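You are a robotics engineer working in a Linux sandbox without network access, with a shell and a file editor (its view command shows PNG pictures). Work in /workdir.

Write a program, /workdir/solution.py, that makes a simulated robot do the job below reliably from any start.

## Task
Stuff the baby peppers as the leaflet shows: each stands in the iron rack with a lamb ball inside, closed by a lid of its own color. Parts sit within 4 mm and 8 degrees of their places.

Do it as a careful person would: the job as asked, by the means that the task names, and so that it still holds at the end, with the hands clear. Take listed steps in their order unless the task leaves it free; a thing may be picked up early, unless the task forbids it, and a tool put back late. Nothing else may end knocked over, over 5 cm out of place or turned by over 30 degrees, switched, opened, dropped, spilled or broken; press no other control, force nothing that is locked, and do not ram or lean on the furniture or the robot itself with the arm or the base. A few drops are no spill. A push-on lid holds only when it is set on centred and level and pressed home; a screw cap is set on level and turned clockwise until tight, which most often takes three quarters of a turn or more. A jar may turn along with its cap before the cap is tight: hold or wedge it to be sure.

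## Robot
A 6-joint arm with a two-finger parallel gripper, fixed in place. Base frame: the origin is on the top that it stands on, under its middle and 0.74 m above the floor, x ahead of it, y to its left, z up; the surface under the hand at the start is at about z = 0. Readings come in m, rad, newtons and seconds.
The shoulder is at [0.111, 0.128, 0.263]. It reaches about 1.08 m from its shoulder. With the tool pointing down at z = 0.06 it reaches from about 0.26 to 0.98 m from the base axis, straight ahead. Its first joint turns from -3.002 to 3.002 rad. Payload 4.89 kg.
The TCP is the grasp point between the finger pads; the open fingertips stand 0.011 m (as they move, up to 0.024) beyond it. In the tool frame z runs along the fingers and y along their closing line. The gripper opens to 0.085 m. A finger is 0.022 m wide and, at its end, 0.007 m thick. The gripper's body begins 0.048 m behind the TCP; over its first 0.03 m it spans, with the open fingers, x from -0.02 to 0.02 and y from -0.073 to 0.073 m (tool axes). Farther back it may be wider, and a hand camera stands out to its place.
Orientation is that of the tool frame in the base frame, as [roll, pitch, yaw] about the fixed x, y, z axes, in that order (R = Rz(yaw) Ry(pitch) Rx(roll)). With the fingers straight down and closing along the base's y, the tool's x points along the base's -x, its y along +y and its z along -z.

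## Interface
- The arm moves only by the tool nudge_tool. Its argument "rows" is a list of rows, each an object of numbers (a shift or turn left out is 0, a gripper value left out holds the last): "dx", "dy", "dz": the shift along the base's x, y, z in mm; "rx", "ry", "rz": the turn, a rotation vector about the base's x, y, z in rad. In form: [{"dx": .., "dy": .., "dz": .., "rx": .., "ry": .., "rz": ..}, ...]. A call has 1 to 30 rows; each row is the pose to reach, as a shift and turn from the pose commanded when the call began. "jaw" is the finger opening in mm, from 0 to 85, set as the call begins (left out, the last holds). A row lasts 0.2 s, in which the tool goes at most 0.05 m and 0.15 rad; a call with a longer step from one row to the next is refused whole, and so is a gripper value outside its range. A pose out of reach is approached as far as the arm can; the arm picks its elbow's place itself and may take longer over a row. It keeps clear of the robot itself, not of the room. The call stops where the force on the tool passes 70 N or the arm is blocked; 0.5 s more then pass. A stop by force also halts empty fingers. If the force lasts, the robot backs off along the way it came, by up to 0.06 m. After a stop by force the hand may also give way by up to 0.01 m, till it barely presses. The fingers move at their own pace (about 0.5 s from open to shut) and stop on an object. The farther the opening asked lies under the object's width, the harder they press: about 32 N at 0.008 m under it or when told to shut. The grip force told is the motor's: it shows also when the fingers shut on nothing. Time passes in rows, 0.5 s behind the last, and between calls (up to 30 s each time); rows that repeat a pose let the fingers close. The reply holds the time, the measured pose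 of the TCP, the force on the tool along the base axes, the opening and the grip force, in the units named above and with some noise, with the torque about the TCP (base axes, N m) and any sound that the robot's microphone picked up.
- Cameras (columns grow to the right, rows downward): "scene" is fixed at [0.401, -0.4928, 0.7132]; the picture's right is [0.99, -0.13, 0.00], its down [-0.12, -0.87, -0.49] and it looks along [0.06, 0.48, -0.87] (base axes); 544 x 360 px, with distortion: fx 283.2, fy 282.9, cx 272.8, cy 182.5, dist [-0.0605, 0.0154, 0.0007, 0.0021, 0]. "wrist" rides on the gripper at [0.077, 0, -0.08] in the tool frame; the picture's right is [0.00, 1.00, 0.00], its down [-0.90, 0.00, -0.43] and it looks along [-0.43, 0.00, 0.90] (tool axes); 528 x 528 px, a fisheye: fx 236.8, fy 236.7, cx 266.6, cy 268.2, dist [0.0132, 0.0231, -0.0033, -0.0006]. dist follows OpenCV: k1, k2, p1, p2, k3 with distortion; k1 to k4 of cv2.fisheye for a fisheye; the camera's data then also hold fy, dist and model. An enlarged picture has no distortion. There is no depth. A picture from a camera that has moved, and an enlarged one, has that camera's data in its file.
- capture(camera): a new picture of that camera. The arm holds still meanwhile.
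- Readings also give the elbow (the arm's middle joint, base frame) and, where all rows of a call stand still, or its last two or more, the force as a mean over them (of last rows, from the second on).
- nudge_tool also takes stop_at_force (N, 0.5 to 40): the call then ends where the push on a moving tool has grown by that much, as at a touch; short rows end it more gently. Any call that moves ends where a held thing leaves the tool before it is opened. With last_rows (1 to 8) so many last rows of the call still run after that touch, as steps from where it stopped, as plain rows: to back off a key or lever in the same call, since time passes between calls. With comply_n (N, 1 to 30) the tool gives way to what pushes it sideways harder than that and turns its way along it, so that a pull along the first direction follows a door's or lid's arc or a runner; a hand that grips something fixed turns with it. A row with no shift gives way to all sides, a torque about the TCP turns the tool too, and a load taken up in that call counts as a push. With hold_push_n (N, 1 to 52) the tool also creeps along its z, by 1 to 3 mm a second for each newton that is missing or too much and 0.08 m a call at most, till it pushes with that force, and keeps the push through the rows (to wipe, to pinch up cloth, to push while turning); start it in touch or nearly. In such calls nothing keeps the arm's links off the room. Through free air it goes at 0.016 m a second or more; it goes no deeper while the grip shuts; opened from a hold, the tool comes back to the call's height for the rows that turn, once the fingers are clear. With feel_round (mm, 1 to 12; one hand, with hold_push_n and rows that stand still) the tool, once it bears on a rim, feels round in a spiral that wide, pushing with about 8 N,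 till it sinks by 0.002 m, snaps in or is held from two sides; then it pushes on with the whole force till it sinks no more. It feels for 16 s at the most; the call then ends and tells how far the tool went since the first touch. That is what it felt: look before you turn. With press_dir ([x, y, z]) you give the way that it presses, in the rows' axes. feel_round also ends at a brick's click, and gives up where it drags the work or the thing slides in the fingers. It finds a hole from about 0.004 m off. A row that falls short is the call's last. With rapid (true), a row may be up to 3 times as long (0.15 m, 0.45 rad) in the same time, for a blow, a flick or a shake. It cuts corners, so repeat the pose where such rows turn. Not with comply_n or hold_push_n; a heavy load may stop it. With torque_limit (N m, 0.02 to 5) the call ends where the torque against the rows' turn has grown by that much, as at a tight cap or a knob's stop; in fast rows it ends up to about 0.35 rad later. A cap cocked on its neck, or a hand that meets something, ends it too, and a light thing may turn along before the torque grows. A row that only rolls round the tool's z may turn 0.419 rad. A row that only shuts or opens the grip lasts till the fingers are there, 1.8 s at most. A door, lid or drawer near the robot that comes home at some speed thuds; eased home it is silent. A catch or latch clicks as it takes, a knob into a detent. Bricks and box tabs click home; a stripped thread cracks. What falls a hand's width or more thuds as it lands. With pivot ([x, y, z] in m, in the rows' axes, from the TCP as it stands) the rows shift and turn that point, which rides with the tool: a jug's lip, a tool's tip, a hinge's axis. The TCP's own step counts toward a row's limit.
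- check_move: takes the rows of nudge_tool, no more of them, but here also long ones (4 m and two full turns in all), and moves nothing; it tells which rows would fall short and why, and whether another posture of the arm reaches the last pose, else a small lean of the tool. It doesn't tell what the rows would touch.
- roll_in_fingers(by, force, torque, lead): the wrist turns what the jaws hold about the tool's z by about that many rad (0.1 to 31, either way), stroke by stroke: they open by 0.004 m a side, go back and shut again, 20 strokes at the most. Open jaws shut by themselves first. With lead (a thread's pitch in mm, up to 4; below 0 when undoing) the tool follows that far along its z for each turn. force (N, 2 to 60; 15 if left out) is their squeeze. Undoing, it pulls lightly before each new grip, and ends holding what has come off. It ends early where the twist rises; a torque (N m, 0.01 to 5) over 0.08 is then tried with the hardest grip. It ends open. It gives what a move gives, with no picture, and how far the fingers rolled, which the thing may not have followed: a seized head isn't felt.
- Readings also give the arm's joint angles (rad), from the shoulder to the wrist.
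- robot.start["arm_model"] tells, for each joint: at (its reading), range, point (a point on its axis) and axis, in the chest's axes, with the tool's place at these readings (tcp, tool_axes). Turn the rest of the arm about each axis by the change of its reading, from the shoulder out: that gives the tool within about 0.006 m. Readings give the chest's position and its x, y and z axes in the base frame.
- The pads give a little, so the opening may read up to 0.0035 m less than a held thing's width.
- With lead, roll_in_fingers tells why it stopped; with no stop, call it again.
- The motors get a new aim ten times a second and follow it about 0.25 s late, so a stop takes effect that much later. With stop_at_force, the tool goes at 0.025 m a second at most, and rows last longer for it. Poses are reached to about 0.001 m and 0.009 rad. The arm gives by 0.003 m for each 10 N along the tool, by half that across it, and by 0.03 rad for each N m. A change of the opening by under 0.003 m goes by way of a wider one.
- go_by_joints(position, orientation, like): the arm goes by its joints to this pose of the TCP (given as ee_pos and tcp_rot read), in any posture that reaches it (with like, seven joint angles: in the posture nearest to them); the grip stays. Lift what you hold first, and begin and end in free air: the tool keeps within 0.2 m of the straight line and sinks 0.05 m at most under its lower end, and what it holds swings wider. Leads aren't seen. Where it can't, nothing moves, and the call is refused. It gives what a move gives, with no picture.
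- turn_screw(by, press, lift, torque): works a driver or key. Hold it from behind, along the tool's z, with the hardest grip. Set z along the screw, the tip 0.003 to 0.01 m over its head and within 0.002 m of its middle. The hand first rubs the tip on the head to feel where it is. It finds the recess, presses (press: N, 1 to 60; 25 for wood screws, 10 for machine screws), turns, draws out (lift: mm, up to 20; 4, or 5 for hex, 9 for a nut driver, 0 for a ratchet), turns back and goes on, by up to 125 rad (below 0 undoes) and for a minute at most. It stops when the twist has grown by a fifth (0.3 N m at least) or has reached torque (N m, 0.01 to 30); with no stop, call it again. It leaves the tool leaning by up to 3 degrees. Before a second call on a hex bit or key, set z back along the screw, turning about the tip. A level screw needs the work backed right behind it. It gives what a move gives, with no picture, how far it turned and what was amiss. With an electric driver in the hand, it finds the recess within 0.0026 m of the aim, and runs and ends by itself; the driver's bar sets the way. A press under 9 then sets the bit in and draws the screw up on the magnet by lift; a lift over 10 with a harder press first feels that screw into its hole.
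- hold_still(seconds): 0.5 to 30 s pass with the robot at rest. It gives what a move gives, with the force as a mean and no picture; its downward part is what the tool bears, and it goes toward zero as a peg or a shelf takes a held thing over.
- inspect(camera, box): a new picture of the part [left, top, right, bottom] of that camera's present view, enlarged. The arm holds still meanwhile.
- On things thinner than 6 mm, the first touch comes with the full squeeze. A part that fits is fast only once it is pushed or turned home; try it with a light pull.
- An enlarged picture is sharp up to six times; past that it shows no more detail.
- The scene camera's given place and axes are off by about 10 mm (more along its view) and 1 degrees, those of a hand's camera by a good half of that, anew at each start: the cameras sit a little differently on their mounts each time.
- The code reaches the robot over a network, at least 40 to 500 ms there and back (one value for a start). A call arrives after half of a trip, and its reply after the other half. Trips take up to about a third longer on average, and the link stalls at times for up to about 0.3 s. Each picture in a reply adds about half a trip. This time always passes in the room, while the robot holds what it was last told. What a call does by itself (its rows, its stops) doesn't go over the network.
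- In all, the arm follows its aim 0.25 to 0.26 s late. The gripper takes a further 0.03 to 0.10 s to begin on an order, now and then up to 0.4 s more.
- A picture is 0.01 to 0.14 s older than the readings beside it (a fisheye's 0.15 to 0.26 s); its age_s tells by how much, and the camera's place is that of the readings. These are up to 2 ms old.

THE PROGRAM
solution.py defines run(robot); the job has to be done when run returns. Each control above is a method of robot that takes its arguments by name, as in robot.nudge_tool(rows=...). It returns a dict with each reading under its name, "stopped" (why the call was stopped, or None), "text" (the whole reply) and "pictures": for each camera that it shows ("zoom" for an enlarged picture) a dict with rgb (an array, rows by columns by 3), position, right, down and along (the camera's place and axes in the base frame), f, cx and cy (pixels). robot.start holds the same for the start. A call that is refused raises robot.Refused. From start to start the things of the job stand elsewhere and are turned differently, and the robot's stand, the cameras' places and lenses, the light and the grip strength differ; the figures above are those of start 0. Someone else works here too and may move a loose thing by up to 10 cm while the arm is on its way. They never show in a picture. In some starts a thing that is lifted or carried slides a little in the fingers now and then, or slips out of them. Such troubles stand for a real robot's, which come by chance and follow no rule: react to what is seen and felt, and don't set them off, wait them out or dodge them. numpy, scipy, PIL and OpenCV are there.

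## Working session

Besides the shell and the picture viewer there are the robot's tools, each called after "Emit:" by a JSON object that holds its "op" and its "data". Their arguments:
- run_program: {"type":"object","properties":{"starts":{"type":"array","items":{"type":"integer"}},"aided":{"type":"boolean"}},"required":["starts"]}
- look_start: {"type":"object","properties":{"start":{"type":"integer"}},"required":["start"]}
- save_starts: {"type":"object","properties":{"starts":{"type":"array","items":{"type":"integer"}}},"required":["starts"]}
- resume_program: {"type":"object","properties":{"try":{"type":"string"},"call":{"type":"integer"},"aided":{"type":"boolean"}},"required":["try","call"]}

Start 0 reads:
t: 0.0
ee_pos: [0.5963, -0.0678, 0.3356]
tcp_rot: [3.142, 0.0, 3.142]
force: [0.0, -0.2, 0.3]
torque: [-0.03, -0.01, -0.03]
finger_gap: 0.0851
grip_force: 0.0
joint angles: [-0.377, 0.11, 0.0, 1.738, 1.85, 1.571, -0.377]
elbow: [0.1056, -0.0103, 0.6848]
chest position: [-0.0, -0.0001, 0.263]
chest axes: [[1.0, 0.0, 0.0], [0.0, 1.0, 0.0], [0.0, 0.0, 1.0]]
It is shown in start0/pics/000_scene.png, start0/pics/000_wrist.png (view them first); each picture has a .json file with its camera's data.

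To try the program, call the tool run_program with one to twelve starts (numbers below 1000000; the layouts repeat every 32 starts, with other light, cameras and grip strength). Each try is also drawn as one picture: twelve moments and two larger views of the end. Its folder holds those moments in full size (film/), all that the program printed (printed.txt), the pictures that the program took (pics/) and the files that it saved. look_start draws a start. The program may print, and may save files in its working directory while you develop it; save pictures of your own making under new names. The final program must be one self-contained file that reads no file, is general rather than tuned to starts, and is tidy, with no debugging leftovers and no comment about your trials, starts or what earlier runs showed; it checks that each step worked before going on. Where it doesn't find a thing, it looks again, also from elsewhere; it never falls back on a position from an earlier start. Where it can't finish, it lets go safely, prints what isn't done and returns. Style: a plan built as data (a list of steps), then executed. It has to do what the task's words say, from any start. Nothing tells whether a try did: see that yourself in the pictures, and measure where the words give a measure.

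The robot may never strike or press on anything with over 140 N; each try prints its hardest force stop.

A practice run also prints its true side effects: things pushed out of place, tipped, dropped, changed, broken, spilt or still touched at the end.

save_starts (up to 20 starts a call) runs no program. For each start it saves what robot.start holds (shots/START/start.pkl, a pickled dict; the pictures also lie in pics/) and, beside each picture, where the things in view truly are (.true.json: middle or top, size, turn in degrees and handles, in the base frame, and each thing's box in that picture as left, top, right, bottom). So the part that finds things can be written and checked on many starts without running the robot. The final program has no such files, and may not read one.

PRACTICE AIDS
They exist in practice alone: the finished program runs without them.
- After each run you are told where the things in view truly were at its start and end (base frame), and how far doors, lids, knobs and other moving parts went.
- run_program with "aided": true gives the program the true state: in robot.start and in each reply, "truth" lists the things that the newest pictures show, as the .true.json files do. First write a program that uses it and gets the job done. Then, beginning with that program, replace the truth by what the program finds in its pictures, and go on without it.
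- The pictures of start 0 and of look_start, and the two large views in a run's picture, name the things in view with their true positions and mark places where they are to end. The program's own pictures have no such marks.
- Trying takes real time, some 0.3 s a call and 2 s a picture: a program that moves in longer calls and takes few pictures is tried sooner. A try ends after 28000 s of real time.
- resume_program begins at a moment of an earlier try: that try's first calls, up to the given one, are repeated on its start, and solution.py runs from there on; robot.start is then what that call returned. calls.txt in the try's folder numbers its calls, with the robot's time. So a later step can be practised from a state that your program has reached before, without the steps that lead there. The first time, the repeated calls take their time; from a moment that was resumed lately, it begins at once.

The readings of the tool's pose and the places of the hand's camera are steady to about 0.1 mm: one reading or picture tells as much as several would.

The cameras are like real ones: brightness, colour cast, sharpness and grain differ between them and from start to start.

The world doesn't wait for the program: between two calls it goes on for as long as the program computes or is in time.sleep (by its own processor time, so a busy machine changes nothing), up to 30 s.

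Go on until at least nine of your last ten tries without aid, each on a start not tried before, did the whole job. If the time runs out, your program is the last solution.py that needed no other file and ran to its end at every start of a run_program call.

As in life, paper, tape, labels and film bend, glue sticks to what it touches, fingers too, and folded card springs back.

```bash
cd /workdir; ls -laR . | head -50; cat start0/pics/*.json
```

```text
.:
total 16
drwxr-xr-x  4 agent agent 4096 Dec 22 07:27 .
drwxr-xr-x 22 root  root  4096 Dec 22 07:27 ..
drwxr-xr-x  2 agent agent 4096 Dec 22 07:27 pics
drwxr-xr-x  3 agent agent 4096 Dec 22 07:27 start0

./pics:
total 8
drwxr-xr-x 2 agent agent 4096 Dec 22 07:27 .
drwxr-xr-x 4 agent agent 4096 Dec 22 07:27 ..

./start0:
total 12
drwxr-xr-x 3 agent agent 4096 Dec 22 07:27 .
drwxr-xr-x 4 agent agent 4096 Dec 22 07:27 ..
drwxr-xr-x 2 agent agent 4096 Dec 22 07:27 pics

./start0/pics:
total 696
drwxr-xr-x 2 agent agent   4096 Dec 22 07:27 .
drwxr-xr-x 3 agent agent   4096 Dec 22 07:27 ..
-rw-r--r-- 1 agent agent    275 Jan  1  1970 000_scene.json
-rw-r--r-- 1 agent agent 303295 Jan  1  1970 000_scene.png
-rw-r--r-- 1 agent agent    273 Jan  1  1970 000_wrist.json
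-rw-r--r-- 1 agent agent 385957 Jan  1  1970 000_wrist.png
{"position": [0.401, -0.4928, 0.7132], "right": [0.9913, -0.1318, 0.0], "down": [-0.1153, -0.8668, -0.4852], "along": [0.064, 0.4809, -0.8744], "f": 283.2, "cx": 272.8, "cy": 182.5, "fy": 282.9, "dist": [-0.0605, 0.0154, 0.0007, 0.0021, 0], "model": "radial", "age_s": 0.033}{"position": [0.5196, -0.068, 0.4151], "right": [0.0001, 1.0, -0.0003], "down": [0.9024, 0.0001, 0.4309], "along": [0.4309, -0.0003, -0.9024], "f": 236.8, "cx": 266.6, "cy": 268.2, "fy": 236.7, "dist": [0.0132, 0.0231, -0.0033, -0.0006], "model": "fisheye", "age_s": 0.213}
```

View /workdir/start0/pics/000_scene.png

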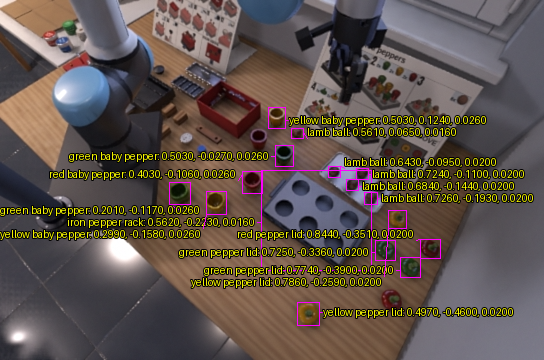

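View /workdir/start0/pics/000_wrist.png

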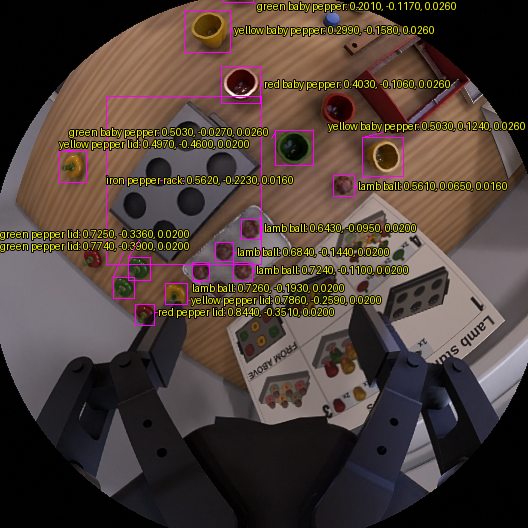

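Emit:
{"op": "save_starts", "data": {"starts": [0,1,2,3,4,5,6,7,8,9,10,11,12,13,14,15]}}

```text
shots/0: start.pkl, pics/000_scene.true.json, pics/000_wrist.true.json
shots/1: start.pkl, pics/000_scene.true.json, pics/000_wrist.true.json
shots/2: start.pkl, pics/000_scene.true.json, pics/000_wrist.true.json
shots/3: start.pkl, pics/000_scene.true.json, pics/000_wrist.true.json
shots/4: start.pkl, pics/000_scene.true.json, pics/000_wrist.true.json
shots/5: start.pkl, pics/000_scene.true.json, pics/000_wrist.true.json
shots/6: start.pkl, pics/000_scene.true.json, pics/000_wrist.true.json
shots/7: start.pkl, pics/000_scene.true.json, pics/000_wrist.true.json
shots/8: start.pkl, pics/000_scene.true.json, pics/000_wrist.true.json
shots/9: start.pkl, pics/000_scene.true.json, pics/000_wrist.true.json
shots/10: start.pkl, pics/000_scene.true.json, pics/000_wrist.true.json
shots/11: start.pkl, pics/000_scene.true.json, pics/000_wrist.true.json
shots/12: start.pkl, pics/000_scene.true.json, pics/000_wrist.true.json
shots/13: start.pkl, pics/000_scene.true.json, pics/000_wrist.true.json
shots/14: start.pkl, pics/000_scene.true.json, pics/000_wrist.true.json
shots/15: start.pkl, pics/000_scene.true.json, pics/000_wrist.true.json
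```

Emit:
{"op": "look_start", "data": {"start": 1}}

```text
t: 0.0
ee_pos: [0.5261, 0.2503, 0.2958]
tcp_rot: [3.142, 0.0, 3.142]
force: [0.2, -0.7, 0.1]
torque: [-0.01, -0.01, -0.02]
finger_gap: 0.0852
grip_force: 0.0
joint angles: [0.237, 0.113, 0.0, 1.843, 1.958, 1.571, 0.236]
elbow: [0.1065, 0.0154, 0.6837]
chest position: [0.0001, 0.0, 0.2629]
chest axes: [[1.0, 0.0, 0.0], [0.0, 1.0, 0.0], [0.0, 0.0, 1.0]]
pictures: runs/002_start1/pics/000_scene.png, runs/002_start1/pics/000_wrist.png
```

```bash
cd /workdir; ls -R shots/0 runs; cat shots/0/pics/000_scene.true.json; echo; cat shots/0/pics/000_wrist.true.json; echo; python3 -c "
import pickle
s=pickle.load(open('shots/0/start.pkl','rb'))
for k,v in s.items():
    if k=='pictures':
        for c,p in v.items():
            print(c,{a:(b.shape if a=='rgb' else b) for a,b in p.items()})
    else: print(k,v)
"; nproc; free -g; python3 -c "import cv2,scipy,numpy,sys;print(cv2.__version__,scipy.__version__,numpy.__version__,sys.version)"; pip list 2>/dev/null
```

```text
runs:
002_start1

runs/002_start1:
pics

runs/002_start1/pics:
000_scene.json
000_scene.png
000_wrist.json
000_wrist.png

shots/0:
pics
start.pkl

shots/0/pics:
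000_scene.json
000_scene.png
000_scene.true.json
000_wrist.json
000_wrist.png
000_wrist.true.json
{"time_s": 0.0, "things": [{"name": "iron pepper rack", "centre": [0.562, -0.223, 0.016], "size": [0.27, 0.168, 0.032], "yaw": -45.0, "tilt": 0, "foot_top_z": [0.0, 0.032], "box": [261, 170, 371, 270]}, {"name": "red baby pepper", "centre": [0.403, -0.106, 0.026], "size": [0.052, 0.049, 0.052], "yaw": -45.0, "tilt": 0, "foot_top_z": [0.0, 0.052], "box": [242, 171, 262, 193]}, {"name": "lamb ball", "centre": [0.643, -0.095, 0.02], "size": [0.034, 0.032, 0.032], "yaw": 130.0, "tilt": 0, "foot_top_z": [0.004, 0.036], "box": [328, 166, 340, 177]}, {"name": "red pepper lid", "centre": [0.844, -0.351, 0.02], "size": [0.049, 0.049, 0.039], "yaw": 142.0, "tilt": 0, "foot_top_z": [0.0, 0.039], "box": [420, 239, 440, 258]}, {"name": "yellow baby pepper", "centre": [0.503, 0.124, 0.026], "size": [0.052, 0.049, 0.052], "yaw": 30.0, "tilt": 0, "foot_top_z": [0.0, 0.052], "box": [268, 107, 285, 128]}, {"name": "lamb ball", "centre": [0.684, -0.144, 0.02], "size": [0.034, 0.032, 0.032], "yaw": -180.0, "tilt": 0, "foot_top_z": [0.004, 0.036], "box": [346, 179, 358, 190]}, {"name": "yellow pepper lid", "centre": [0.497, -0.46, 0.02], "size": [0.049, 0.049, 0.039], "yaw": -163.0, "tilt": 0, "foot_top_z": [0.0, 0.039], "box": [297, 302, 319, 325]}, {"name": "green baby pepper", "centre": [0.201, -0.117, 0.026], "size": [0.052, 0.049, 0.052], "yaw": -67.0, "tilt": 0, "foot_top_z": [0.0, 0.052], "box": [169, 182, 190, 204]}, {"name": "lamb ball", "centre": [0.726, -0.193, 0.02], "size": [0.034, 0.032, 0.032], "yaw": -130.0, "tilt": 0, "foot_top_z": [0.004, 0.036], "box": [364, 192, 377, 204]}, {"name": "green pepper lid", "centre": [0.774, -0.39, 0.02], "size": [0.049, 0.049, 0.039], "yaw": -46.0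, "tilt": 0, "foot_top_z": [0.0, 0.039], "box": [400, 257, 420, 277]}, {"name": "green baby pepper", "centre": [0.503, -0.027, 0.026], "size": [0.052, 0.049, 0.052], "yaw": -139.0, "tilt": 0, "foot_top_z": [0.0, 0.052], "box": [275, 145, 293, 166]}, {"name": "lamb ball", "centre": [0.561, 0.065, 0.016], "size": [0.034, 0.032, 0.032], "yaw": -43.0, "tilt": 0, "foot_top_z": [0.0, 0.032], "box": [291, 128, 303, 138]}, {"name": "green pepper lid", "centre": [0.725, -0.336, 0.02], "size": [0.049, 0.049, 0.039], "yaw": -46.0, "tilt": 0, "foot_top_z": [0.0, 0.039], "box": [375, 240, 395, 260]}, {"name": "yellow baby pepper", "centre": [0.299, -0.158, 0.026], "size": [0.052, 0.049, 0.052], "yaw": -31.0, "tilt": 0, "foot_top_z": [0.0, 0.052], "box": [206, 191, 226, 214]}, {"name": "lamb ball", "centre": [0.724, -0.11, 0.02], "size": [0.034, 0.032, 0.032], "yaw": -30.0, "tilt": 0, "foot_top_z": [0.004, 0.036], "box": [356, 168, 368, 179]}, {"name": "yellow pepper lid", "centre": [0.786, -0.259, 0.02], "size": [0.049, 0.049, 0.039], "yaw": -22.0, "tilt": 0, "foot_top_z": [0.0, 0.039], "box": [388, 210, 406, 228]}]}
{"time_s": 0.0, "things": [{"name": "iron pepper rack", "centre": [0.562, -0.223, 0.016], "size": [0.27, 0.168, 0.032], "yaw": -45.0, "tilt": 0, "foot_top_z": [0.0, 0.032], "box": [106, 96, 261, 264]}, {"name": "red baby pepper", "centre": [0.403, -0.106, 0.026], "size": [0.052, 0.049, 0.052], "yaw": -45.0, "tilt": 0, "foot_top_z": [0.0, 0.052], "box": [221, 66, 260, 103]}, {"name": "lamb ball", "centre": [0.643, -0.095, 0.02], "size": [0.034, 0.032, 0.032], "yaw": 130.0, "tilt": 0, "foot_top_z": [0.004, 0.036], "box": [241, 219, 260, 239]}, {"name": "red pepper lid", "centre": [0.844, -0.351, 0.02], "size": [0.049, 0.049, 0.039], "yaw": 142.0, "tilt": 0, "foot_top_z": [0.0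, 0.039], "box": [135, 304, 154, 325]}, {"name": "yellow baby pepper", "centre": [0.503, 0.124, 0.026], "size": [0.052, 0.049, 0.052], "yaw": 30.0, "tilt": 0, "foot_top_z": [0.0, 0.052], "box": [362, 137, 403, 176]}, {"name": "lamb ball", "centre": [0.684, -0.144, 0.02], "size": [0.034, 0.032, 0.032], "yaw": -180.0, "tilt": 0, "foot_top_z": [0.004, 0.036], "box": [215, 242, 233, 261]}, {"name": "yellow pepper lid", "centre": [0.497, -0.46, 0.02], "size": [0.049, 0.049, 0.039], "yaw": -163.0, "tilt": 0, "foot_top_z": [0.0, 0.039], "box": [59, 151, 86, 182]}, {"name": "green baby pepper", "centre": [0.201, -0.117, 0.026], "size": [0.052, 0.049, 0.052], "yaw": -67.0, "tilt": 0, "foot_top_z": [0.0, 0.052], "box": [223, -13, 253, 2]}, {"name": "lamb ball", "centre": [0.726, -0.193, 0.02], "size": [0.034, 0.032, 0.032], "yaw": -130.0, "tilt": 0, "foot_top_z": [0.004, 0.036], "box": [192, 262, 209, 280]}, {"name": "green pepper lid", "centre": [0.774, -0.39, 0.02], "size": [0.049, 0.049, 0.039], "yaw": -46.0, "tilt": 0, "foot_top_z": [0.0, 0.039], "box": [113, 277, 134, 298]}, {"name": "green baby pepper", "centre": [0.503, -0.027, 0.026], "size": [0.052, 0.049, 0.052], "yaw": -139.0, "tilt": 0, "foot_top_z": [0.0, 0.052], "box": [275, 130, 313, 165]}, {"name": "lamb ball", "centre": [0.561, 0.065, 0.016], "size": [0.034, 0.032, 0.032], "yaw": -43.0, "tilt": 0, "foot_top_z": [0.0, 0.032], "box": [333, 175, 354, 196]}, {"name": "green pepper lid", "centre": [0.725, -0.336, 0.02], "size": [0.049, 0.049, 0.039], "yaw": -46.0, "tilt": 0, "foot_top_z": [0.0, 0.039], "box": [128, 257, 150, 280]}, {"name": "yellow baby pepper", "centre": [0.299, -0.158, 0.026], "size": [0.052, 0.049, 0.052], "yaw": -31.0, "tilt": 0, "foot_top_z": [0.0, 0.052], "box": [184, 10, 230, 52]}, {"name": "lamb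 ball", "centre": [0.724, -0.11, 0.02], "size": [0.034, 0.032, 0.032], "yaw": -30.0, "tilt": 0, "foot_top_z": [0.004, 0.036], "box": [233, 262, 252, 281]}, {"name": "yellow pepper lid", "centre": [0.786, -0.259, 0.02], "size": [0.049, 0.049, 0.039], "yaw": -22.0, "tilt": 0, "foot_top_z": [0.0, 0.039], "box": [165, 283, 187, 304]}]}
stopped None
text t: 0.0
ee_pos: [0.5963, -0.0678, 0.3356]
tcp_rot: [3.142, 0.0, 3.142]
force: [0.0, -0.2, 0.3]
torque: [-0.03, -0.01, -0.03]
finger_gap: 0.0851
grip_force: 0.0
joint angles: [-0.377, 0.11, 0.0, 1.738, 1.85, 1.571, -0.377]
elbow: [0.1056, -0.0103, 0.6848]
chest position: [-0.0, -0.0001, 0.263]
chest axes: [[1.0, 0.0, 0.0], [0.0, 1.0, 0.0], [0.0, 0.0, 1.0]]
t 0.0
ee_pos [0.5963, -0.0678, 0.3356]
tcp_rot [3.142, 0.0, 3.142]
force [0.0, -0.2, 0.3]
torque [-0.03, -0.01, -0.03]
finger_gap 0.0851
grip_force 0.0
joint angles [-0.377, 0.11, 0.0, 1.738, 1.85, 1.571, -0.377]
elbow [0.1056, -0.0103, 0.6848]
chest position [-0.0, -0.0001, 0.263]
chest axes [[1.0, 0.0, 0.0], [0.0, 1.0, 0.0], [0.0, 0.0, 1.0]]
scene {'position': array([ 0.401 , -0.4928,  0.7132]), 'right': array([ 0.9913, -0.1318,  0.    ]), 'down': array([-0.1153, -0.8668, -0.4852]), 'along': array([ 0.064 ,  0.4809, -0.8744]), 'f': 283.2, 'cx': 272.8, 'cy': 182.5, 'fy': 282.9, 'dist': array([-0.0605,  0.0154,  0.0007,  0.0021,  0.    ]), 'model': 'radial', 'age_s': 0.033, 'rgb': (360, 544, 3)}
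wrist {'position': array([ 0.5196, -0.068 ,  0.4151]), 'right': array([ 1.e-04,  1.e+00, -3.e-04]), 'down': array([9.024e-01, 1.000e-04, 4.309e-01]), 'along': array([ 4.309e-01, -3.000e-04, -9.024e-01]), 'f': 236.8, 'cx': 266.6, 'cy': 268.2, 'fy': 236.7, 'dist': array([ 0.0132,  0.0231, -0.0033, -0.0006]), 'model': 'fisheye', 'age_s': 0.213, 'rgb': (528, 528, 3)}
arm_model {'at': [-0.37647, 0.11013, 0.0, 1.73922, 1.84935, 1.5708, -0.37647], 'range': [[-2.96706, 2.96706], [-1.65806, 1.95477], [0.0, 0.0], [0.03491, 2.86234], [-1.15192, 4.76475], [-2.96706, 2.96706], [-3.05433, 3.05433]], 'point': [[0.06, 0.0, 0.0], [0.1107, 0.1283, 0.0], [0.1107, 0.1283, 0.0], [0.106, -0.0107, 0.4225], [0.4565, -0.1492, 0.3147], [0.5032, -0.0311, 0.3147], [0.5962, -0.0678, 0.2147]], 'axis': [[0.0, 0.0, 1.0], [0.3676, 0.93, 0.0], [0.0, 0.0, 0.0], [0.3676, 0.93, 0.0], [-0.3676, -0.93, 0.0], [-0.93, 0.3676, -0.0001], [0.0001, 0.0, -1.0]], 'slides': [False, False, False, False, False, False, False], 'tcp': [0.5962, -0.0678, 0.0727], 'tool_axes': [[-1.0, 0.0, -0.0001], [0.0, 1.0, 0.0], [0.0001, 0.0, -1.0]]}
2
               total        used        free      shared  buff/cache   available
Mem:               3           0           3           0           0           3
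Swap:              0           0           0
4.12.0 1.16.1 2.3.5 3.13.15 (main, Aug  5 2026, 12:25:43) [GCC 15.3.0]
```

View /workdir/runs/002_start1/pics/000_scene.png

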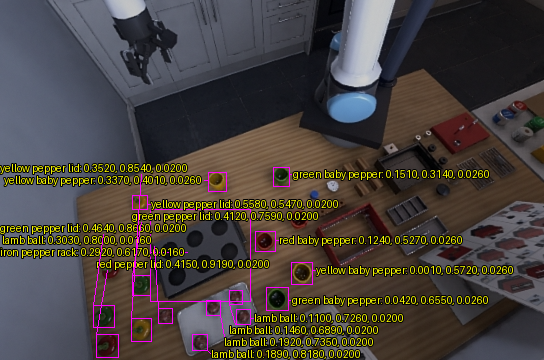

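View /workdir/runs/002_start1/pics/000_wrist.png

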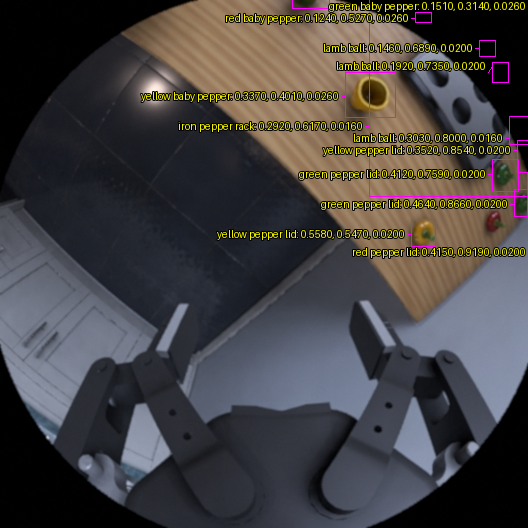

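Emit:
{"op": "save_starts", "data": {"starts": [16,17,18,19,20,21,22,23,24,25,26,27,28,29,30,31]}}

```text
shots/16: start.pkl, pics/000_scene.true.json, pics/000_wrist.true.json
shots/17: start.pkl, pics/000_scene.true.json, pics/000_wrist.true.json
shots/18: start.pkl, pics/000_scene.true.json, pics/000_wrist.true.json
shots/19: start.pkl, pics/000_scene.true.json, pics/000_wrist.true.json
shots/20: start.pkl, pics/000_scene.true.json, pics/000_wrist.true.json
shots/21: start.pkl, pics/000_scene.true.json, pics/000_wrist.true.json
shots/22: start.pkl, pics/000_scene.true.json, pics/000_wrist.true.json
shots/23: start.pkl, pics/000_scene.true.json, pics/000_wrist.true.json
shots/24: start.pkl, pics/000_scene.true.json, pics/000_wrist.true.json
shots/25: start.pkl, pics/000_scene.true.json, pics/000_wrist.true.json
shots/26: start.pkl, pics/000_scene.true.json, pics/000_wrist.true.json
shots/27: start.pkl, pics/000_scene.true.json, pics/000_wrist.true.json
shots/28: start.pkl, pics/000_scene.true.json, pics/000_wrist.true.json
shots/29: start.pkl, pics/000_scene.true.json, pics/000_wrist.true.json
shots/30: start.pkl, pics/000_scene.true.json, pics/000_wrist.true.json
shots/31: start.pkl, pics/000_scene.true.json, pics/000_wrist.true.json
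```

```bash
cd /workdir; mkdir -p v; cat > mont.py <<'E'
import sys, numpy as np
from PIL import Image, ImageDraw
def mont(files, out, cols, scale=1.0, labels=None):
    ims=[Image.open(f).convert('RGB') if isinstance(f,str) else Image.fromarray(f) for f in files]
    ims=[i.resize((int(i.width*scale),int(i.height*scale)),Image.LANCZOS) for i in ims]
    w=max(i.width for i in ims);h=max(i.height for i in ims)
    rows=(len(ims)+cols-1)//cols
    M=Image.new('RGB',(w*cols,h*rows))
    d=ImageDraw.Draw(M)
    for k,i in enumerate(ims):
        M.paste(i,(k%cols*w,k//cols*h))
        d.text((k%cols*w+3,k//cols*h+3),str(labels[k] if labels else k),fill=(255,255,0))
    M.save(out)
E
python3 -c "
from mont import *
mont([f'shots/{i}/pics/000_scene.png' for i in range(0,9)],'v/a.png',3)
"
```

```text
(no output)
```

View /workdir/v/a.png

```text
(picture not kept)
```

```bash
cd /workdir; python3 -c "
from mont import *
mont([f'shots/{i}/pics/000_scene.png' for i in range(9,21)],'v/a.png',3,labels=list(range(9,21)))
mont([f'shots/{i}/pics/000_scene.png' for i in range(21,32)],'v/b.png',3,labels=list(range(21,32)))
"
python3 - <<'E'
import json,pickle,numpy as np
for s in range(32):
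    st=pickle.load(open(f'shots/{s}/start.pkl','rb'))
    T={}
    for c in ('scene','wrist'):
        for t in json.load(open(f'shots/{s}/pics/000_{c}.true.json'))['things']:
            T[(t['name'],tuple(t['centre']))]=t
    r=[t for t in T.values() if 'rack' in t['name']]
    from collections import Counter
    print(s,st['ee_pos'],st['tcp_rot'],[ (x['centre'],x['yaw'],x['size']) for x in r],len(T),np.round(st['pictures']['scene']['position'],2),st['pictures']['scene']['f'],st['pictures']['scene']['rgb'].shape, st['pictures']['wrist']['f'], st['pictures']['wrist']['rgb'].shape)
E
```

```text
0 [0.5963, -0.0678, 0.3356] [3.142, 0.0, 3.142] [([0.562, -0.223, 0.016], -45.0, [0.27, 0.168, 0.032])] 16 [ 0.4  -0.49  0.71] 283.2 (360, 544, 3) 236.8 (528, 528, 3)
1 [0.5261, 0.2503, 0.2958] [3.142, 0.0, 3.142] [([0.292, 0.617, 0.016], 46.0, [0.27, 0.168, 0.032])] 16 [0.05 0.64 0.71] 236.2 (360, 544, 3) 236.8 (528, 528, 3)
2 [0.4299, 0.3, 0.2828] [-3.142, -0.002, 3.141] [([0.555, 0.24, 0.016], 0.0, [0.27, 0.168, 0.032])] 16 [ 0.4  -0.64  0.56] 298.3 (360, 544, 3) 236.8 (528, 528, 3)
3 [0.3321, -0.2911, 0.3222] [-3.141, 0.0, 3.141] [([0.562, -0.223, 0.016], -45.0, [0.27, 0.168, 0.032])] 16 [ 0.06 -0.5   0.55] 235.4 (360, 544, 3) 236.8 (528, 528, 3)
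4 [-0.0303, 0.4691, 0.2674] [-3.142, 0.0, -3.141] [([0.315, 0.598, 0.016], 45.0, [0.27, 0.168, 0.032])] 16 [0.22 0.65 0.71] 199.7 (360, 544, 3) 236.8 (528, 528, 3)
5 [0.2727, -0.3886, 0.3295] [-3.141, 0.0, -3.141] [([0.633, -0.293, 0.016], -45.0, [0.27, 0.168, 0.032])] 16 [ 0.4  -0.64  0.71] 301.5 (360, 544, 3) 236.8 (528, 528, 3)
6 [0.5281, 0.1995, 0.2679] [3.142, 0.0, -3.141] [([0.552, 0.207, 0.016], 4.0, [0.27, 0.168, 0.032])] 16 [0.23 0.49 0.55] 266.4 (360, 544, 3) 236.8 (528, 528, 3)
7 [0.3322, 0.3523, 0.2699] [3.141, 0.0, 3.14] [([0.609, 0.241, 0.016], -1.0, [0.27, 0.168, 0.032])] 16 [ 0.41 -0.49  0.72] 238.7 (360, 544, 3) 236.8 (528, 528, 3)
8 [0.5418, -0.0467, 0.3451] [-3.142, 0.0, -3.14] [([0.633, -0.293, 0.016], -45.0, [0.27, 0.168, 0.032])] 16 [ 0.23 -0.5   0.56] 243.5 (360, 544, 3) 236.8 (528, 528, 3)
9 [0.5902, 0.1421, 0.3404] [-3.142, 0.0, -3.141] [([0.555, 0.24, 0.016], 0.0, [0.27, 0.168, 0.032])] 16 [0.06 0.64 0.72] 247.9 (360, 544, 3) 236.8 (528, 528, 3)
10 [0.373, -0.3126, 0.2714] [3.141, 0.0, -3.141] [([0.548, -0.239, 0.016], -41.0, [0.27, 0.168, 0.032])] 16 [ 0.4  -0.64  0.55] 267.1 (360, 544, 3) 236.8 (528, 528, 3)
11 [0.3309, 0.5216, 0.2419] [3.141, 0.0, 3.141] [([0.293, 0.633, 0.016], 45.0, [0.27, 0.168, 0.032])] 16 [0.22 0.65 0.55] 199.7 (360, 544, 3) 236.8 (528, 528, 3)
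12 [-0.2062, 0.5812, 0.3124] [3.141, 0.0, -3.141] [([0.258, 0.598, 0.016], 45.0, [0.27, 0.168, 0.032])] 16 [0.22 0.65 0.71] 199.7 (360, 544, 3) 236.8 (528, 528, 3)
13 [0.1097, 0.5838, 0.3318] [-3.142, 0.0, -3.142] [([0.329, 0.668, 0.016], 45.0, [0.27, 0.168, 0.032])] 16 [0.4  0.65 0.71] 239.0 (360, 544, 3) 236.8 (528, 528, 3)
14 [0.061, 0.4938, 0.3058] [-3.141, 0.0, 3.141] [([0.329, 0.668, 0.016], 45.0, [0.27, 0.168, 0.032])] 16 [0.05 0.65 0.55] 258.5 (360, 544, 3) 236.8 (528, 528, 3)
15 [0.4952, -0.2334, 0.2609] [3.142, 0.0, 3.142] [([0.562, -0.223, 0.016], -45.0, [0.27, 0.168, 0.032])] 16 [ 0.06 -0.49  0.56] 250.3 (360, 544, 3) 236.8 (528, 528, 3)
16 [0.2903, -0.3715, 0.3322] [-3.142, 0.0, -3.141] [([0.597, -0.326, 0.016], -47.0, [0.27, 0.168, 0.032])] 16 [ 0.4  -0.5   0.71] 245.9 (360, 544, 3) 236.8 (528, 528, 3)
17 [0.1894, 0.4516, 0.2884] [3.141, 0.0, -3.142] [([0.597, 0.222, 0.016], 8.0, [0.27, 0.168, 0.032])] 16 [ 0.4  -0.49  0.56] 294.4 (360, 544, 3) 236.8 (528, 528, 3)
18 [0.5334, -0.0919, 0.2465] [-3.141, 0.0, 3.141] [([0.655, 0.24, 0.016], 0.0, [0.27, 0.168, 0.032])] 16 [0.41 0.64 0.55] 249.7 (360, 544, 3) 236.8 (528, 528, 3)
19 [0.5321, 0.2732, 0.2813] [-3.141, 0.002, 3.142] [([0.552, -0.234, 0.016], -52.0, [0.27, 0.168, 0.032])] 16 [ 0.41 -0.5   0.71] 222.8 (360, 544, 3) 236.8 (528, 528, 3)
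20 [0.4768, -0.0336, 0.3177] [3.141, 0.0, -3.14] [([0.636, -0.29, 0.016], -47.0, [0.27, 0.168, 0.032])] 16 [ 0.4  -0.49  0.55] 215.2 (360, 544, 3) 236.8 (528, 528, 3)
21 [0.4527, -0.2367, 0.3209] [-3.142, 0.0, 3.141] [([0.605, -0.319, 0.016], -42.0, [0.27, 0.168, 0.032])] 16 [ 0.06 -0.5   0.56] 253.7 (360, 544, 3) 236.8 (528, 528, 3)
22 [0.1781, 0.5822, 0.2825] [3.142, 0.0, 3.141] [([0.28, 0.633, 0.016], 45.0, [0.27, 0.168, 0.032])] 16 [0.4  0.65 0.55] 199.7 (360, 544, 3) 236.8 (528, 528, 3)
23 [0.4076, -0.3491, 0.2598] [-3.141, 0.0, -3.14] [([0.24, -0.655, 0.016], -90.0, [0.27, 0.168, 0.032])] 16 [ 0.06 -0.65  0.55] 206.4 (360, 544, 3) 236.8 (528, 528, 3)
24 [0.3168, 0.3001, 0.3303] [-3.141, 0.0, 3.142] [([0.293, 0.633, 0.016], 45.0, [0.27, 0.168, 0.032])] 16 [0.06 0.64 0.55] 199.7 (360, 544, 3) 236.8 (528, 528, 3)
25 [0.1429, 0.4467, 0.3466] [3.142, 0.0, -3.141] [([0.605, 0.24, 0.016], 0.0, [0.27, 0.168, 0.032])] 16 [ 0.4  -0.49  0.56] 282.1 (360, 544, 3) 236.8 (528, 528, 3)
26 [-0.1889, 0.5308, 0.2922] [3.142, 0.0, -3.142] [([0.295, 0.626, 0.016], 41.0, [0.27, 0.168, 0.032])] 16 [0.4  0.51 0.71] 218.9 (360, 544, 3) 236.8 (528, 528, 3)
27 [0.4555, 0.089, 0.2972] [3.141, 0.0, 3.142] [([0.607, 0.216, 0.016], 4.0, [0.27, 0.168, 0.032])] 16 [0.06 0.64 0.72] 273.0 (360, 544, 3) 236.8 (528, 528, 3)
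28 [0.5611, -0.0402, 0.3034] [-3.141, 0.0, 3.142] [([0.6, 0.211, 0.016], -3.0, [0.27, 0.168, 0.032])] 16 [0.23 0.49 0.55] 232.2 (360, 544, 3) 236.8 (528, 528, 3)
29 [0.2075, 0.5732, 0.3077] [3.141, 0.0, -3.142] [([0.605, 0.24, 0.016], 0.0, [0.27, 0.168, 0.032])] 16 [0.4  0.5  0.71] 238.4 (360, 544, 3) 236.8 (528, 528, 3)
30 [0.6247, -0.0361, 0.2488] [3.141, 0.0, 3.142] [([0.562, -0.213, 0.016], -45.0, [0.27, 0.168, 0.032])] 16 [ 0.22 -0.64  0.71] 260.2 (360, 544, 3) 236.8 (528, 528, 3)
31 [0.2871, 0.3589, 0.2998] [3.141, -0.002, -3.142] [([0.301, 0.628, 0.016], 41.0, [0.27, 0.168, 0.032])] 16 [0.05 0.5  0.55] 228.9 (360, 544, 3) 236.8 (528, 528, 3)
```

View /workdir/v/a.png

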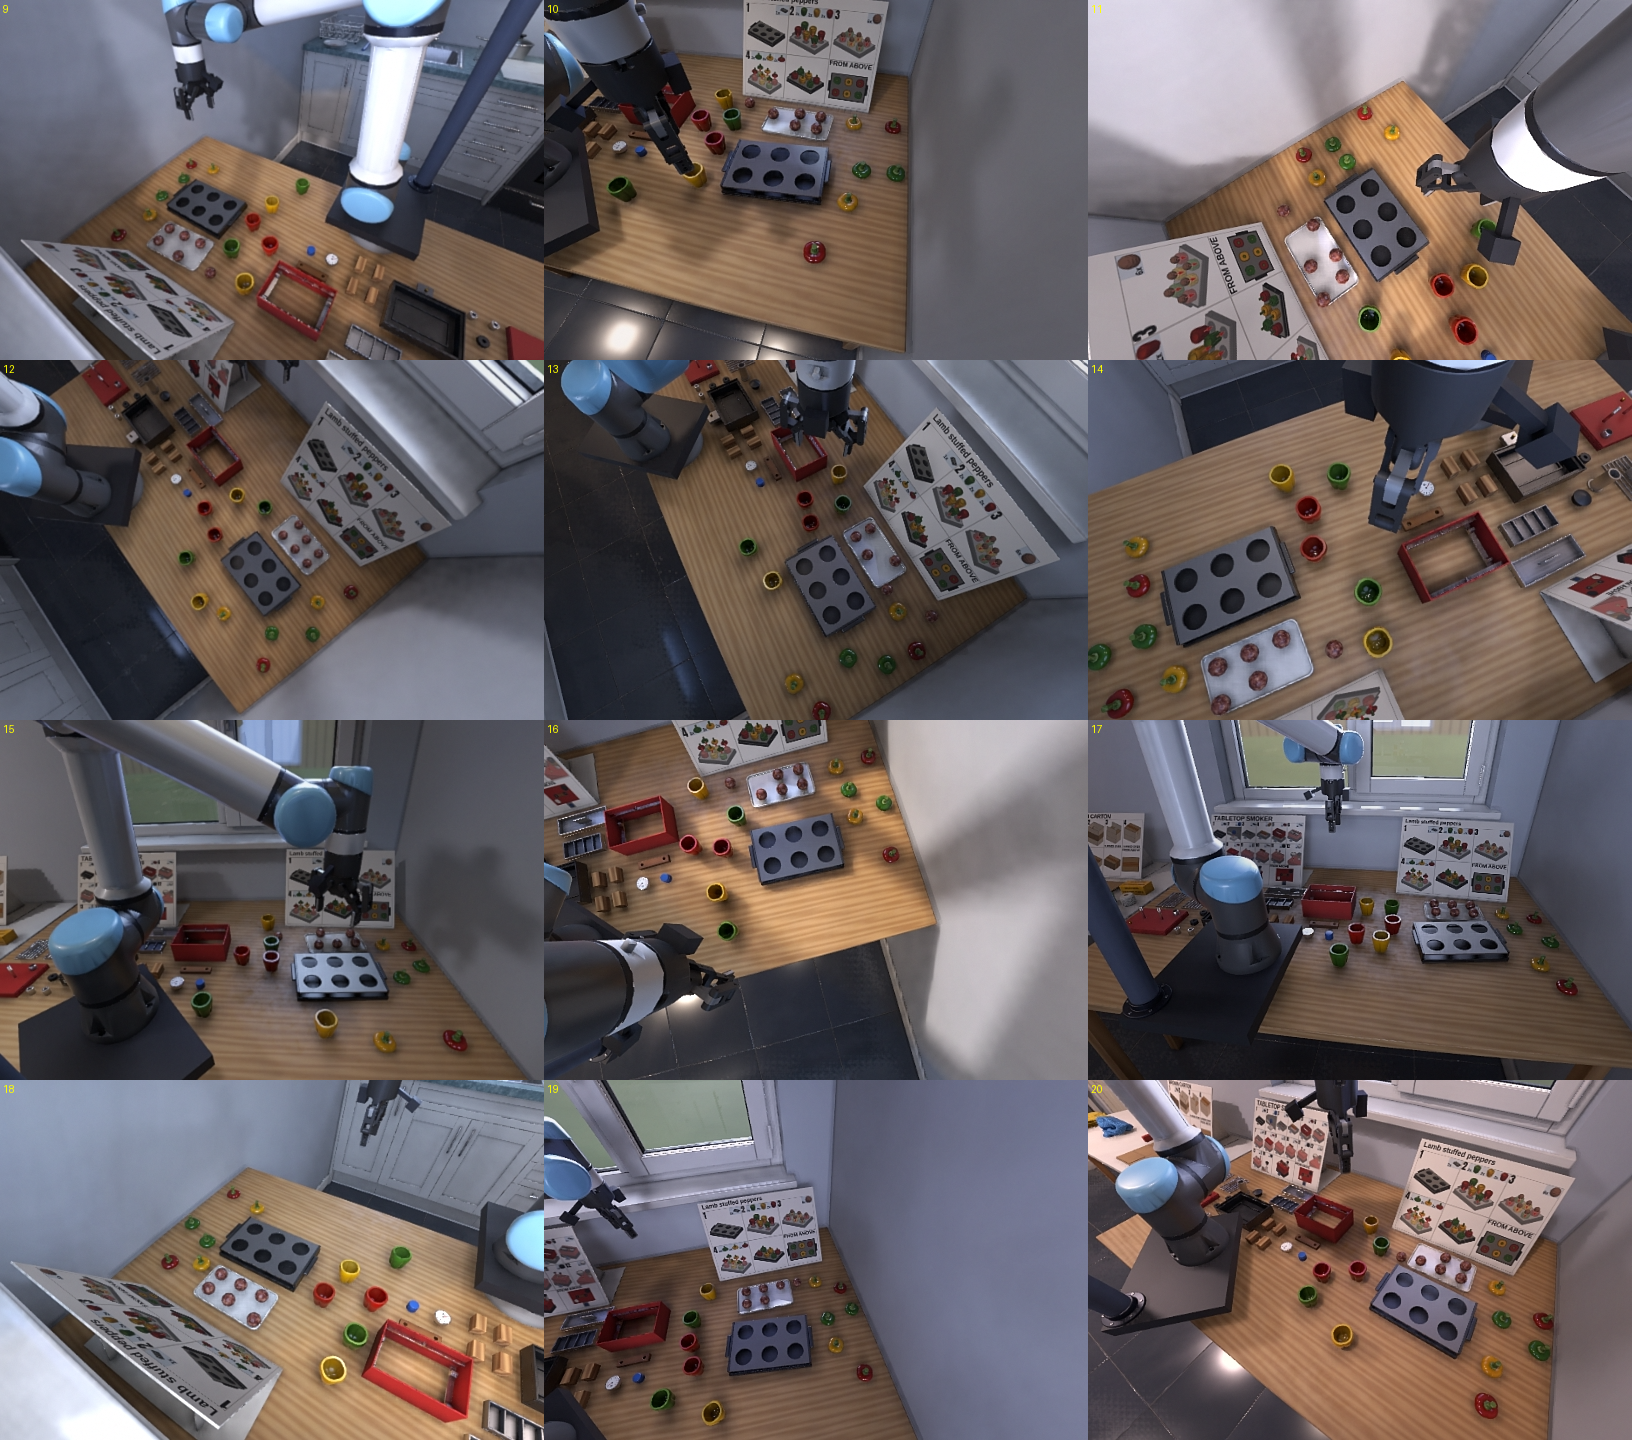

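View /workdir/v/b.png

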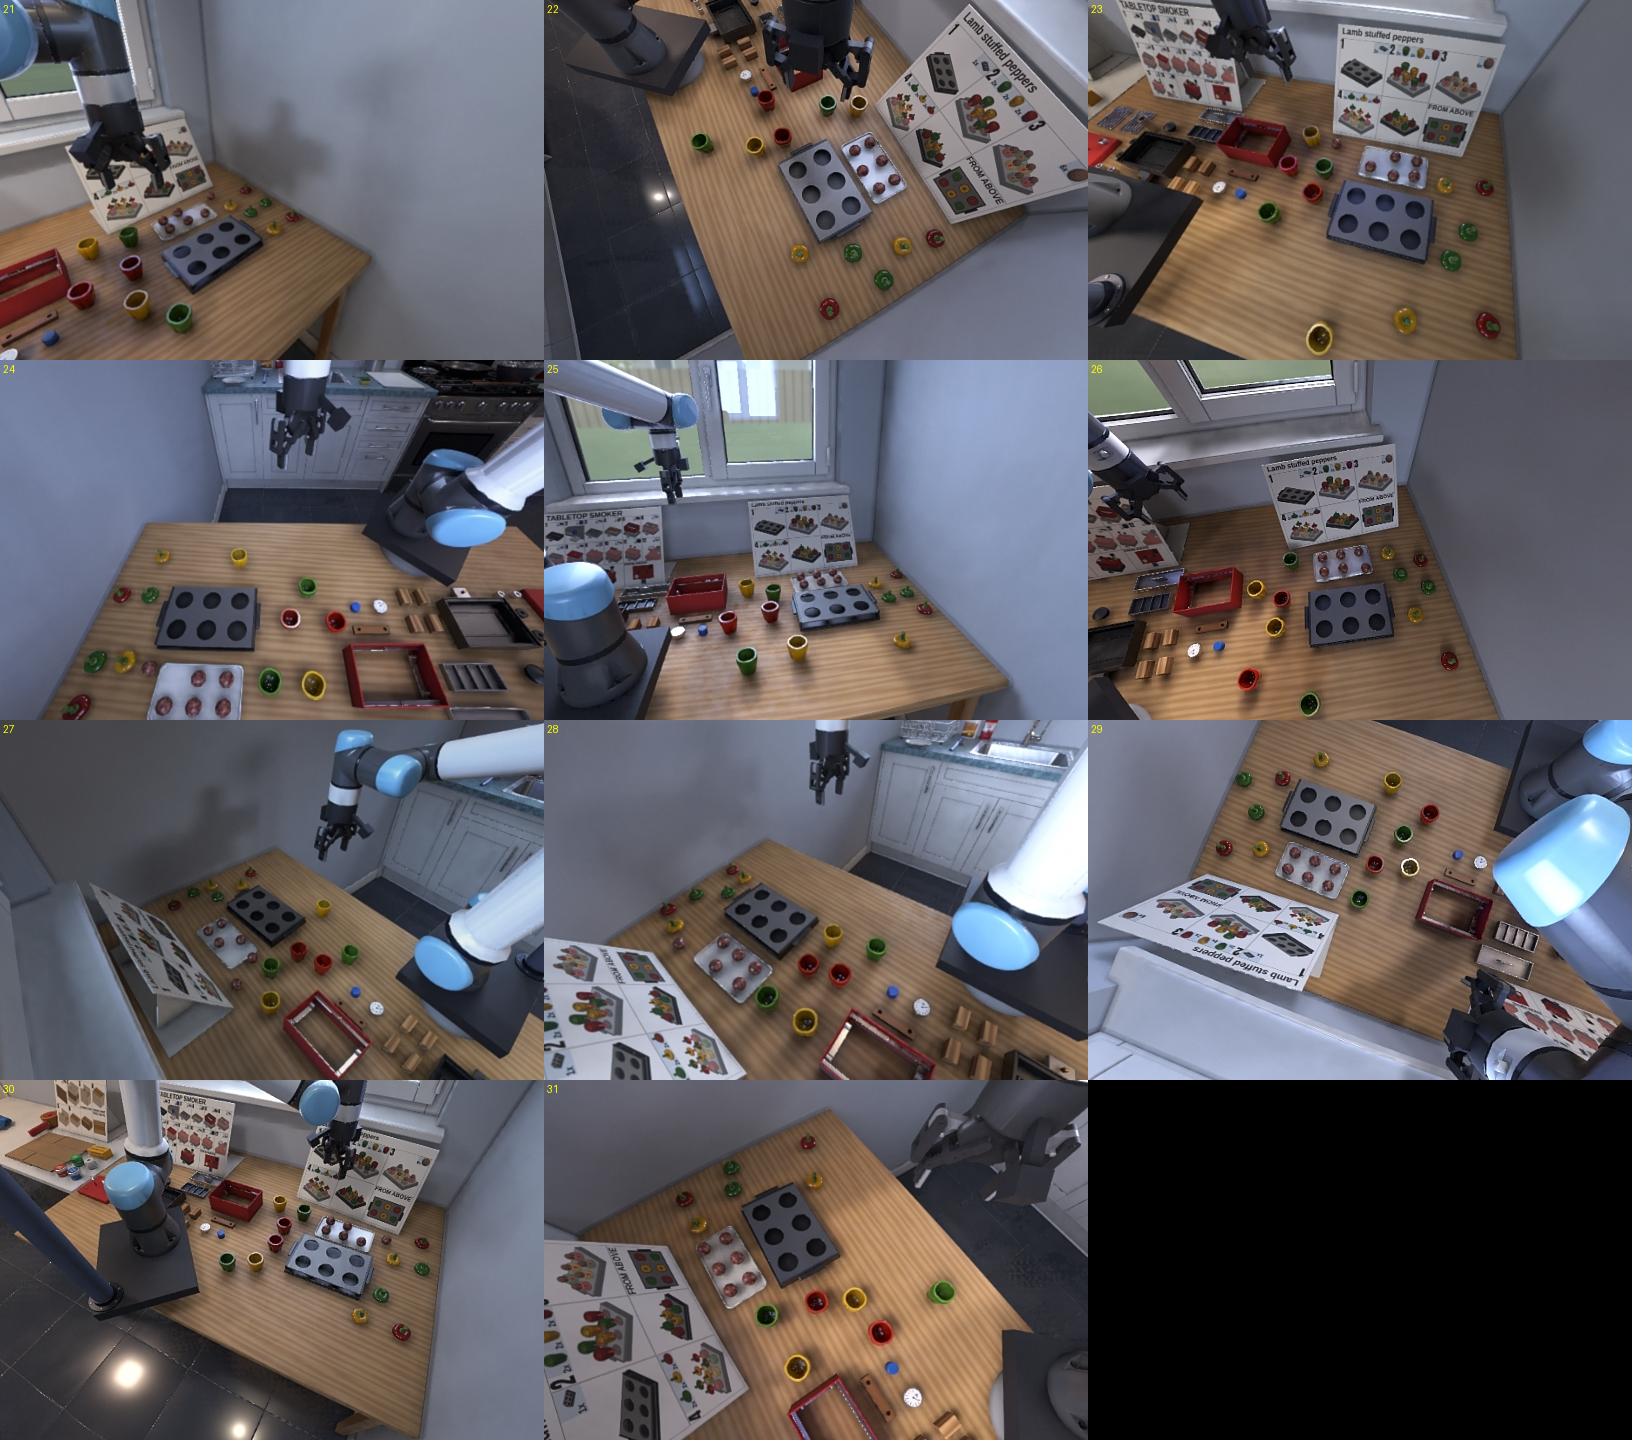

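```bash
cd /workdir; cat > solution.py <<'E'
def run(robot):
    for box in ([320,5,530,175],[375,25,465,100],[440,35,530,110],[325,70,400,135],[365,85,440,150],[410,105,480,170],[340,10,415,80]):
        r=robot.inspect(camera='scene',box=box)
        print(r['text'], {k:(v['rgb'].shape,{a:b for a,b in v.items() if a!='rgb'}) for k,v in r['pictures'].items()})
    r=robot.capture(camera='wrist')
    print(r.keys(), r['pictures'].keys())
    r=robot.nudge_tool(rows=[{'dz':10}])
    print(r.keys(), r['pictures'].keys(), r['text'])
    r=robot.check_move(rows=[{'dx':900}])
    print(r)
    print([x for x in dir(robot) if not x.startswith('_')])
E
```

```text
(no output)
```

Emit:
{"op": "run_program", "data": {"starts": [5]}}

```text
start 5: the program ran to its end; ended at 4 s after 10 calls; force stops 0; side effects: none; picture: runs/004_start5/film.png
truly, at the start (base frame, m): iron pepper rack middle [0.633, -0.293, 0.016], turned -45.0 degrees; red baby pepper middle [0.486, -0.176, 0.026], turned -79.0 degrees; lamb ball middle [0.682, -0.156, 0.02], turned 61.0 degrees; red pepper lid middle [0.933, -0.32, 0.02], turned -138.0 degrees; yellow baby pepper middle [0.635, 0.042, 0.026], turned -151.0 degrees; lamb ball middle [0.735, -0.192, 0.02], turned -175.0 degrees; yellow pepper lid middle [0.653, -0.54, 0.02], turned -177.0 degrees; green baby pepper middle [0.371, -0.25, 0.026], turned 56.0 degrees; lamb ball middle [0.78, -0.237, 0.02], turned -125.0 degrees; green pepper lid middle [0.783, -0.45, 0.02], turned -1.0 degrees; green baby pepper middle [0.534, -0.076, 0.026], turned -1.0 degrees; lamb ball middle [0.726, -0.11, 0.02], turned -75.0 degrees; green pepper lid middle [0.879, -0.399, 0.02], turned 149.0 degrees; yellow baby pepper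 middle [0.491, -0.399, 0.026], turned 158.0 degrees; lamb ball middle [0.771, -0.155, 0.02], turned -25.0 degrees; yellow pepper lid middle [0.862, -0.279, 0.02], turned -97.0 degrees
truly, at the end (base frame, m): iron pepper rack middle [0.633, -0.293, 0.016], turned -45.0 degrees; red baby pepper middle [0.486, -0.176, 0.026], turned -79.0 degrees; lamb ball middle [0.682, -0.156, 0.02], turned 61.0 degrees; red pepper lid middle [0.933, -0.32, 0.02], turned -138.0 degrees; yellow baby pepper middle [0.635, 0.042, 0.026], turned -151.0 degrees; lamb ball middle [0.735, -0.192, 0.02], turned -175.0 degrees; yellow pepper lid middle [0.653, -0.54, 0.02], turned -177.0 degrees; green baby pepper middle [0.371, -0.25, 0.026], turned 56.0 degrees; lamb ball middle [0.78, -0.237, 0.02], turned -125.0 degrees; green pepper lid middle [0.783, -0.45, 0.02], turned -1.0 degrees; green baby pepper middle [0.534, -0.076, 0.026], turned -1.0 degrees; lamb ball middle [0.726, -0.11, 0.02], turned -75.0 degrees; green pepper lid middle [0.879, -0.399, 0.02], turned 149.0 degrees; yellow baby pepper middle [0.491, -0.399, 0.026], turned 158.0 degrees; lamb ball middle [0.771, -0.155, 0.02], turned -25.0 degrees; yellow pepper lid middle [0.862, -0.279, 0.02], turned -97.0 degrees
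), 'down': array([-0.2179, -0.8123, -0.541 ]), 'along': array([ 0.1402,  0.5225, -0.841 ]), 'f': 1340.8, 'cx': -702.8, 'cy': 687.3, 'age_s': 0.053})}
5.36 times; it has an f, cx and cy of its own {'zoom': ((358, 544, 3), {'position': array([ 0.4021, -0.6421,  0.7137]), 'right': array([ 0.9658, -0.2591,  0.    ]), 'down': array([-0.2179, -0.8123, -0.541 ]), 'along': array([ 0.1402,  0.5225, -0.841 ]), 'f': 1615.6, 'cx': -214.3, 'cy': 614.0, 'age_s': 0.068})}
5.34 times; it has an f, cx and cy of its own {'zoom': ((358, 544, 3), {'position': array([ 0.4021, -0.6421,  0.7137]), 'right': array([ 0.9658, -0.2591,  0.    ]), 'down': array([-0.2179, -0.8123, -0.541 ]), 'along': array([ 0.1402,  0.5225, -0.841 ]), 'f': 1611.4, 'cx': -431.2, 'cy': 533.1, 'age_s': 0.093})}
5.34 times; it has an f, cx and cy of its own {'zoom': ((358, 544, 3), {'position': array([ 0.4021, -0.6421,  0.7137]), 'right': array([ 0.9658, -0.2591,  0.    ]), 'down': array([-0.2179, -0.8123, -0.541 ]), 'along': array([ 0.1402,  0.5225, -0.841 ]), 'f': 1609.3, 'cx': -664.8, 'cy': 425.9, 'age_s': 0.099})}
4.82 times; it has an f, cx and cy of its own {'zoom': ((358, 544, 3), {'position': array([ 0.4021, -0.6421,  0.7137]), 'right': array([ 0.9658, -0.2591,  0.    ]), 'down': array([-0.2179, -0.8123, -0.541 ]), 'along': array([ 0.1402,  0.5225, -0.841 ]), 'f': 1453.4, 'cx': -243.3, 'cy': 857.7, 'age_s': 0.067})}
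dict_keys(['stopped', 'text', 'taken', 'pictures']) dict_keys(['wrist'])
dict_keys(['stopped', 'text', 't', 'ee_pos', 'tcp_rot', 'force', 'torque', 'finger_gap', 'grip_force', 'joint angles', 'elbow', "joints allow a turn about the tool's z of", 'chest position', 'chest axes', 'pictures']) dict_keys([]) t: 3.7
ee_pos: [0.2717, -0.3883, 0.339]
tcp_rot: [-3.141, 0.0, -3.141]
force: [-0.3, 0.3, 0.2]
torque: [0.01, -0.02, 0.0]
finger_gap: 0.085
grip_force: 0.1
joint angles: [-1.381, -0.134, 0.0, 1.972, 1.838, 1.571, -1.381]
elbow: [0.0535, 0.0585, 0.6857]
joints allow a turn about the tool's z of: [4.363, -1.571]
chest position: [0.0001, -0.0001, 0.2629]
chest axes: [[1.0, 0.0, 0.0], [0.0, 1.0, 0.0], [0.0, 0.0, 1.0]]
{'stopped': None, 'text': 'would fall short: row 1 (row 1: joint 3 at its end (1 is at the shoulder); short by 0.34 m and 0.0 rad; no clear posture reaches the last pose from here)', 'would fall short': 'row 1 (row 1: joint 3 at its end (1 is at the shoulder); short by 0.34 m and 0.0 rad; no clear posture reaches the last pose from here)', 'pictures': {}}
['Refused', 'start']
```

```bash
cd /workdir; ls -R runs/004_start5 | head -50; cat runs/004_start5/calls.txt; python3 -c "
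from mont import *
import glob
f=sorted(glob.glob('runs/004_start5/pics/*zoom*.png'))
mont(f[:6],'v/a.png',3)
"
```

```text
runs/004_start5:
calls.txt
film
film.png
pics
printed.txt
solution.py

runs/004_start5/film:
00_0s.png
01_0s.png
02_0s.png
03_0s.png
04_0s.png
05_0s.png
06_4s.png
07_4s.png
08_4s.png
09_4s.png
10_4s.png
11_4s.png

runs/004_start5/pics:
000_scene.json
000_scene.png
000_wrist.json
000_wrist.png
001_zoom.json
001_zoom.png
002_zoom.json
002_zoom.png
003_zoom.json
003_zoom.png
004_zoom.json
004_zoom.png
005_zoom.json
005_zoom.png
006_zoom.json
006_zoom.png
007_zoom.json
007_zoom.png
008_wrist.json
008_wrist.png
1 0.1 s inspect
2 0.5 s inspect
3 0.8 s inspect
4 1.2 s inspect
5 1.6 s inspect
6 1.9 s inspect
7 2.3 s inspect
8 2.6 s capture
9 3.7 s nudge_tool
10 3.9 s check_move
```

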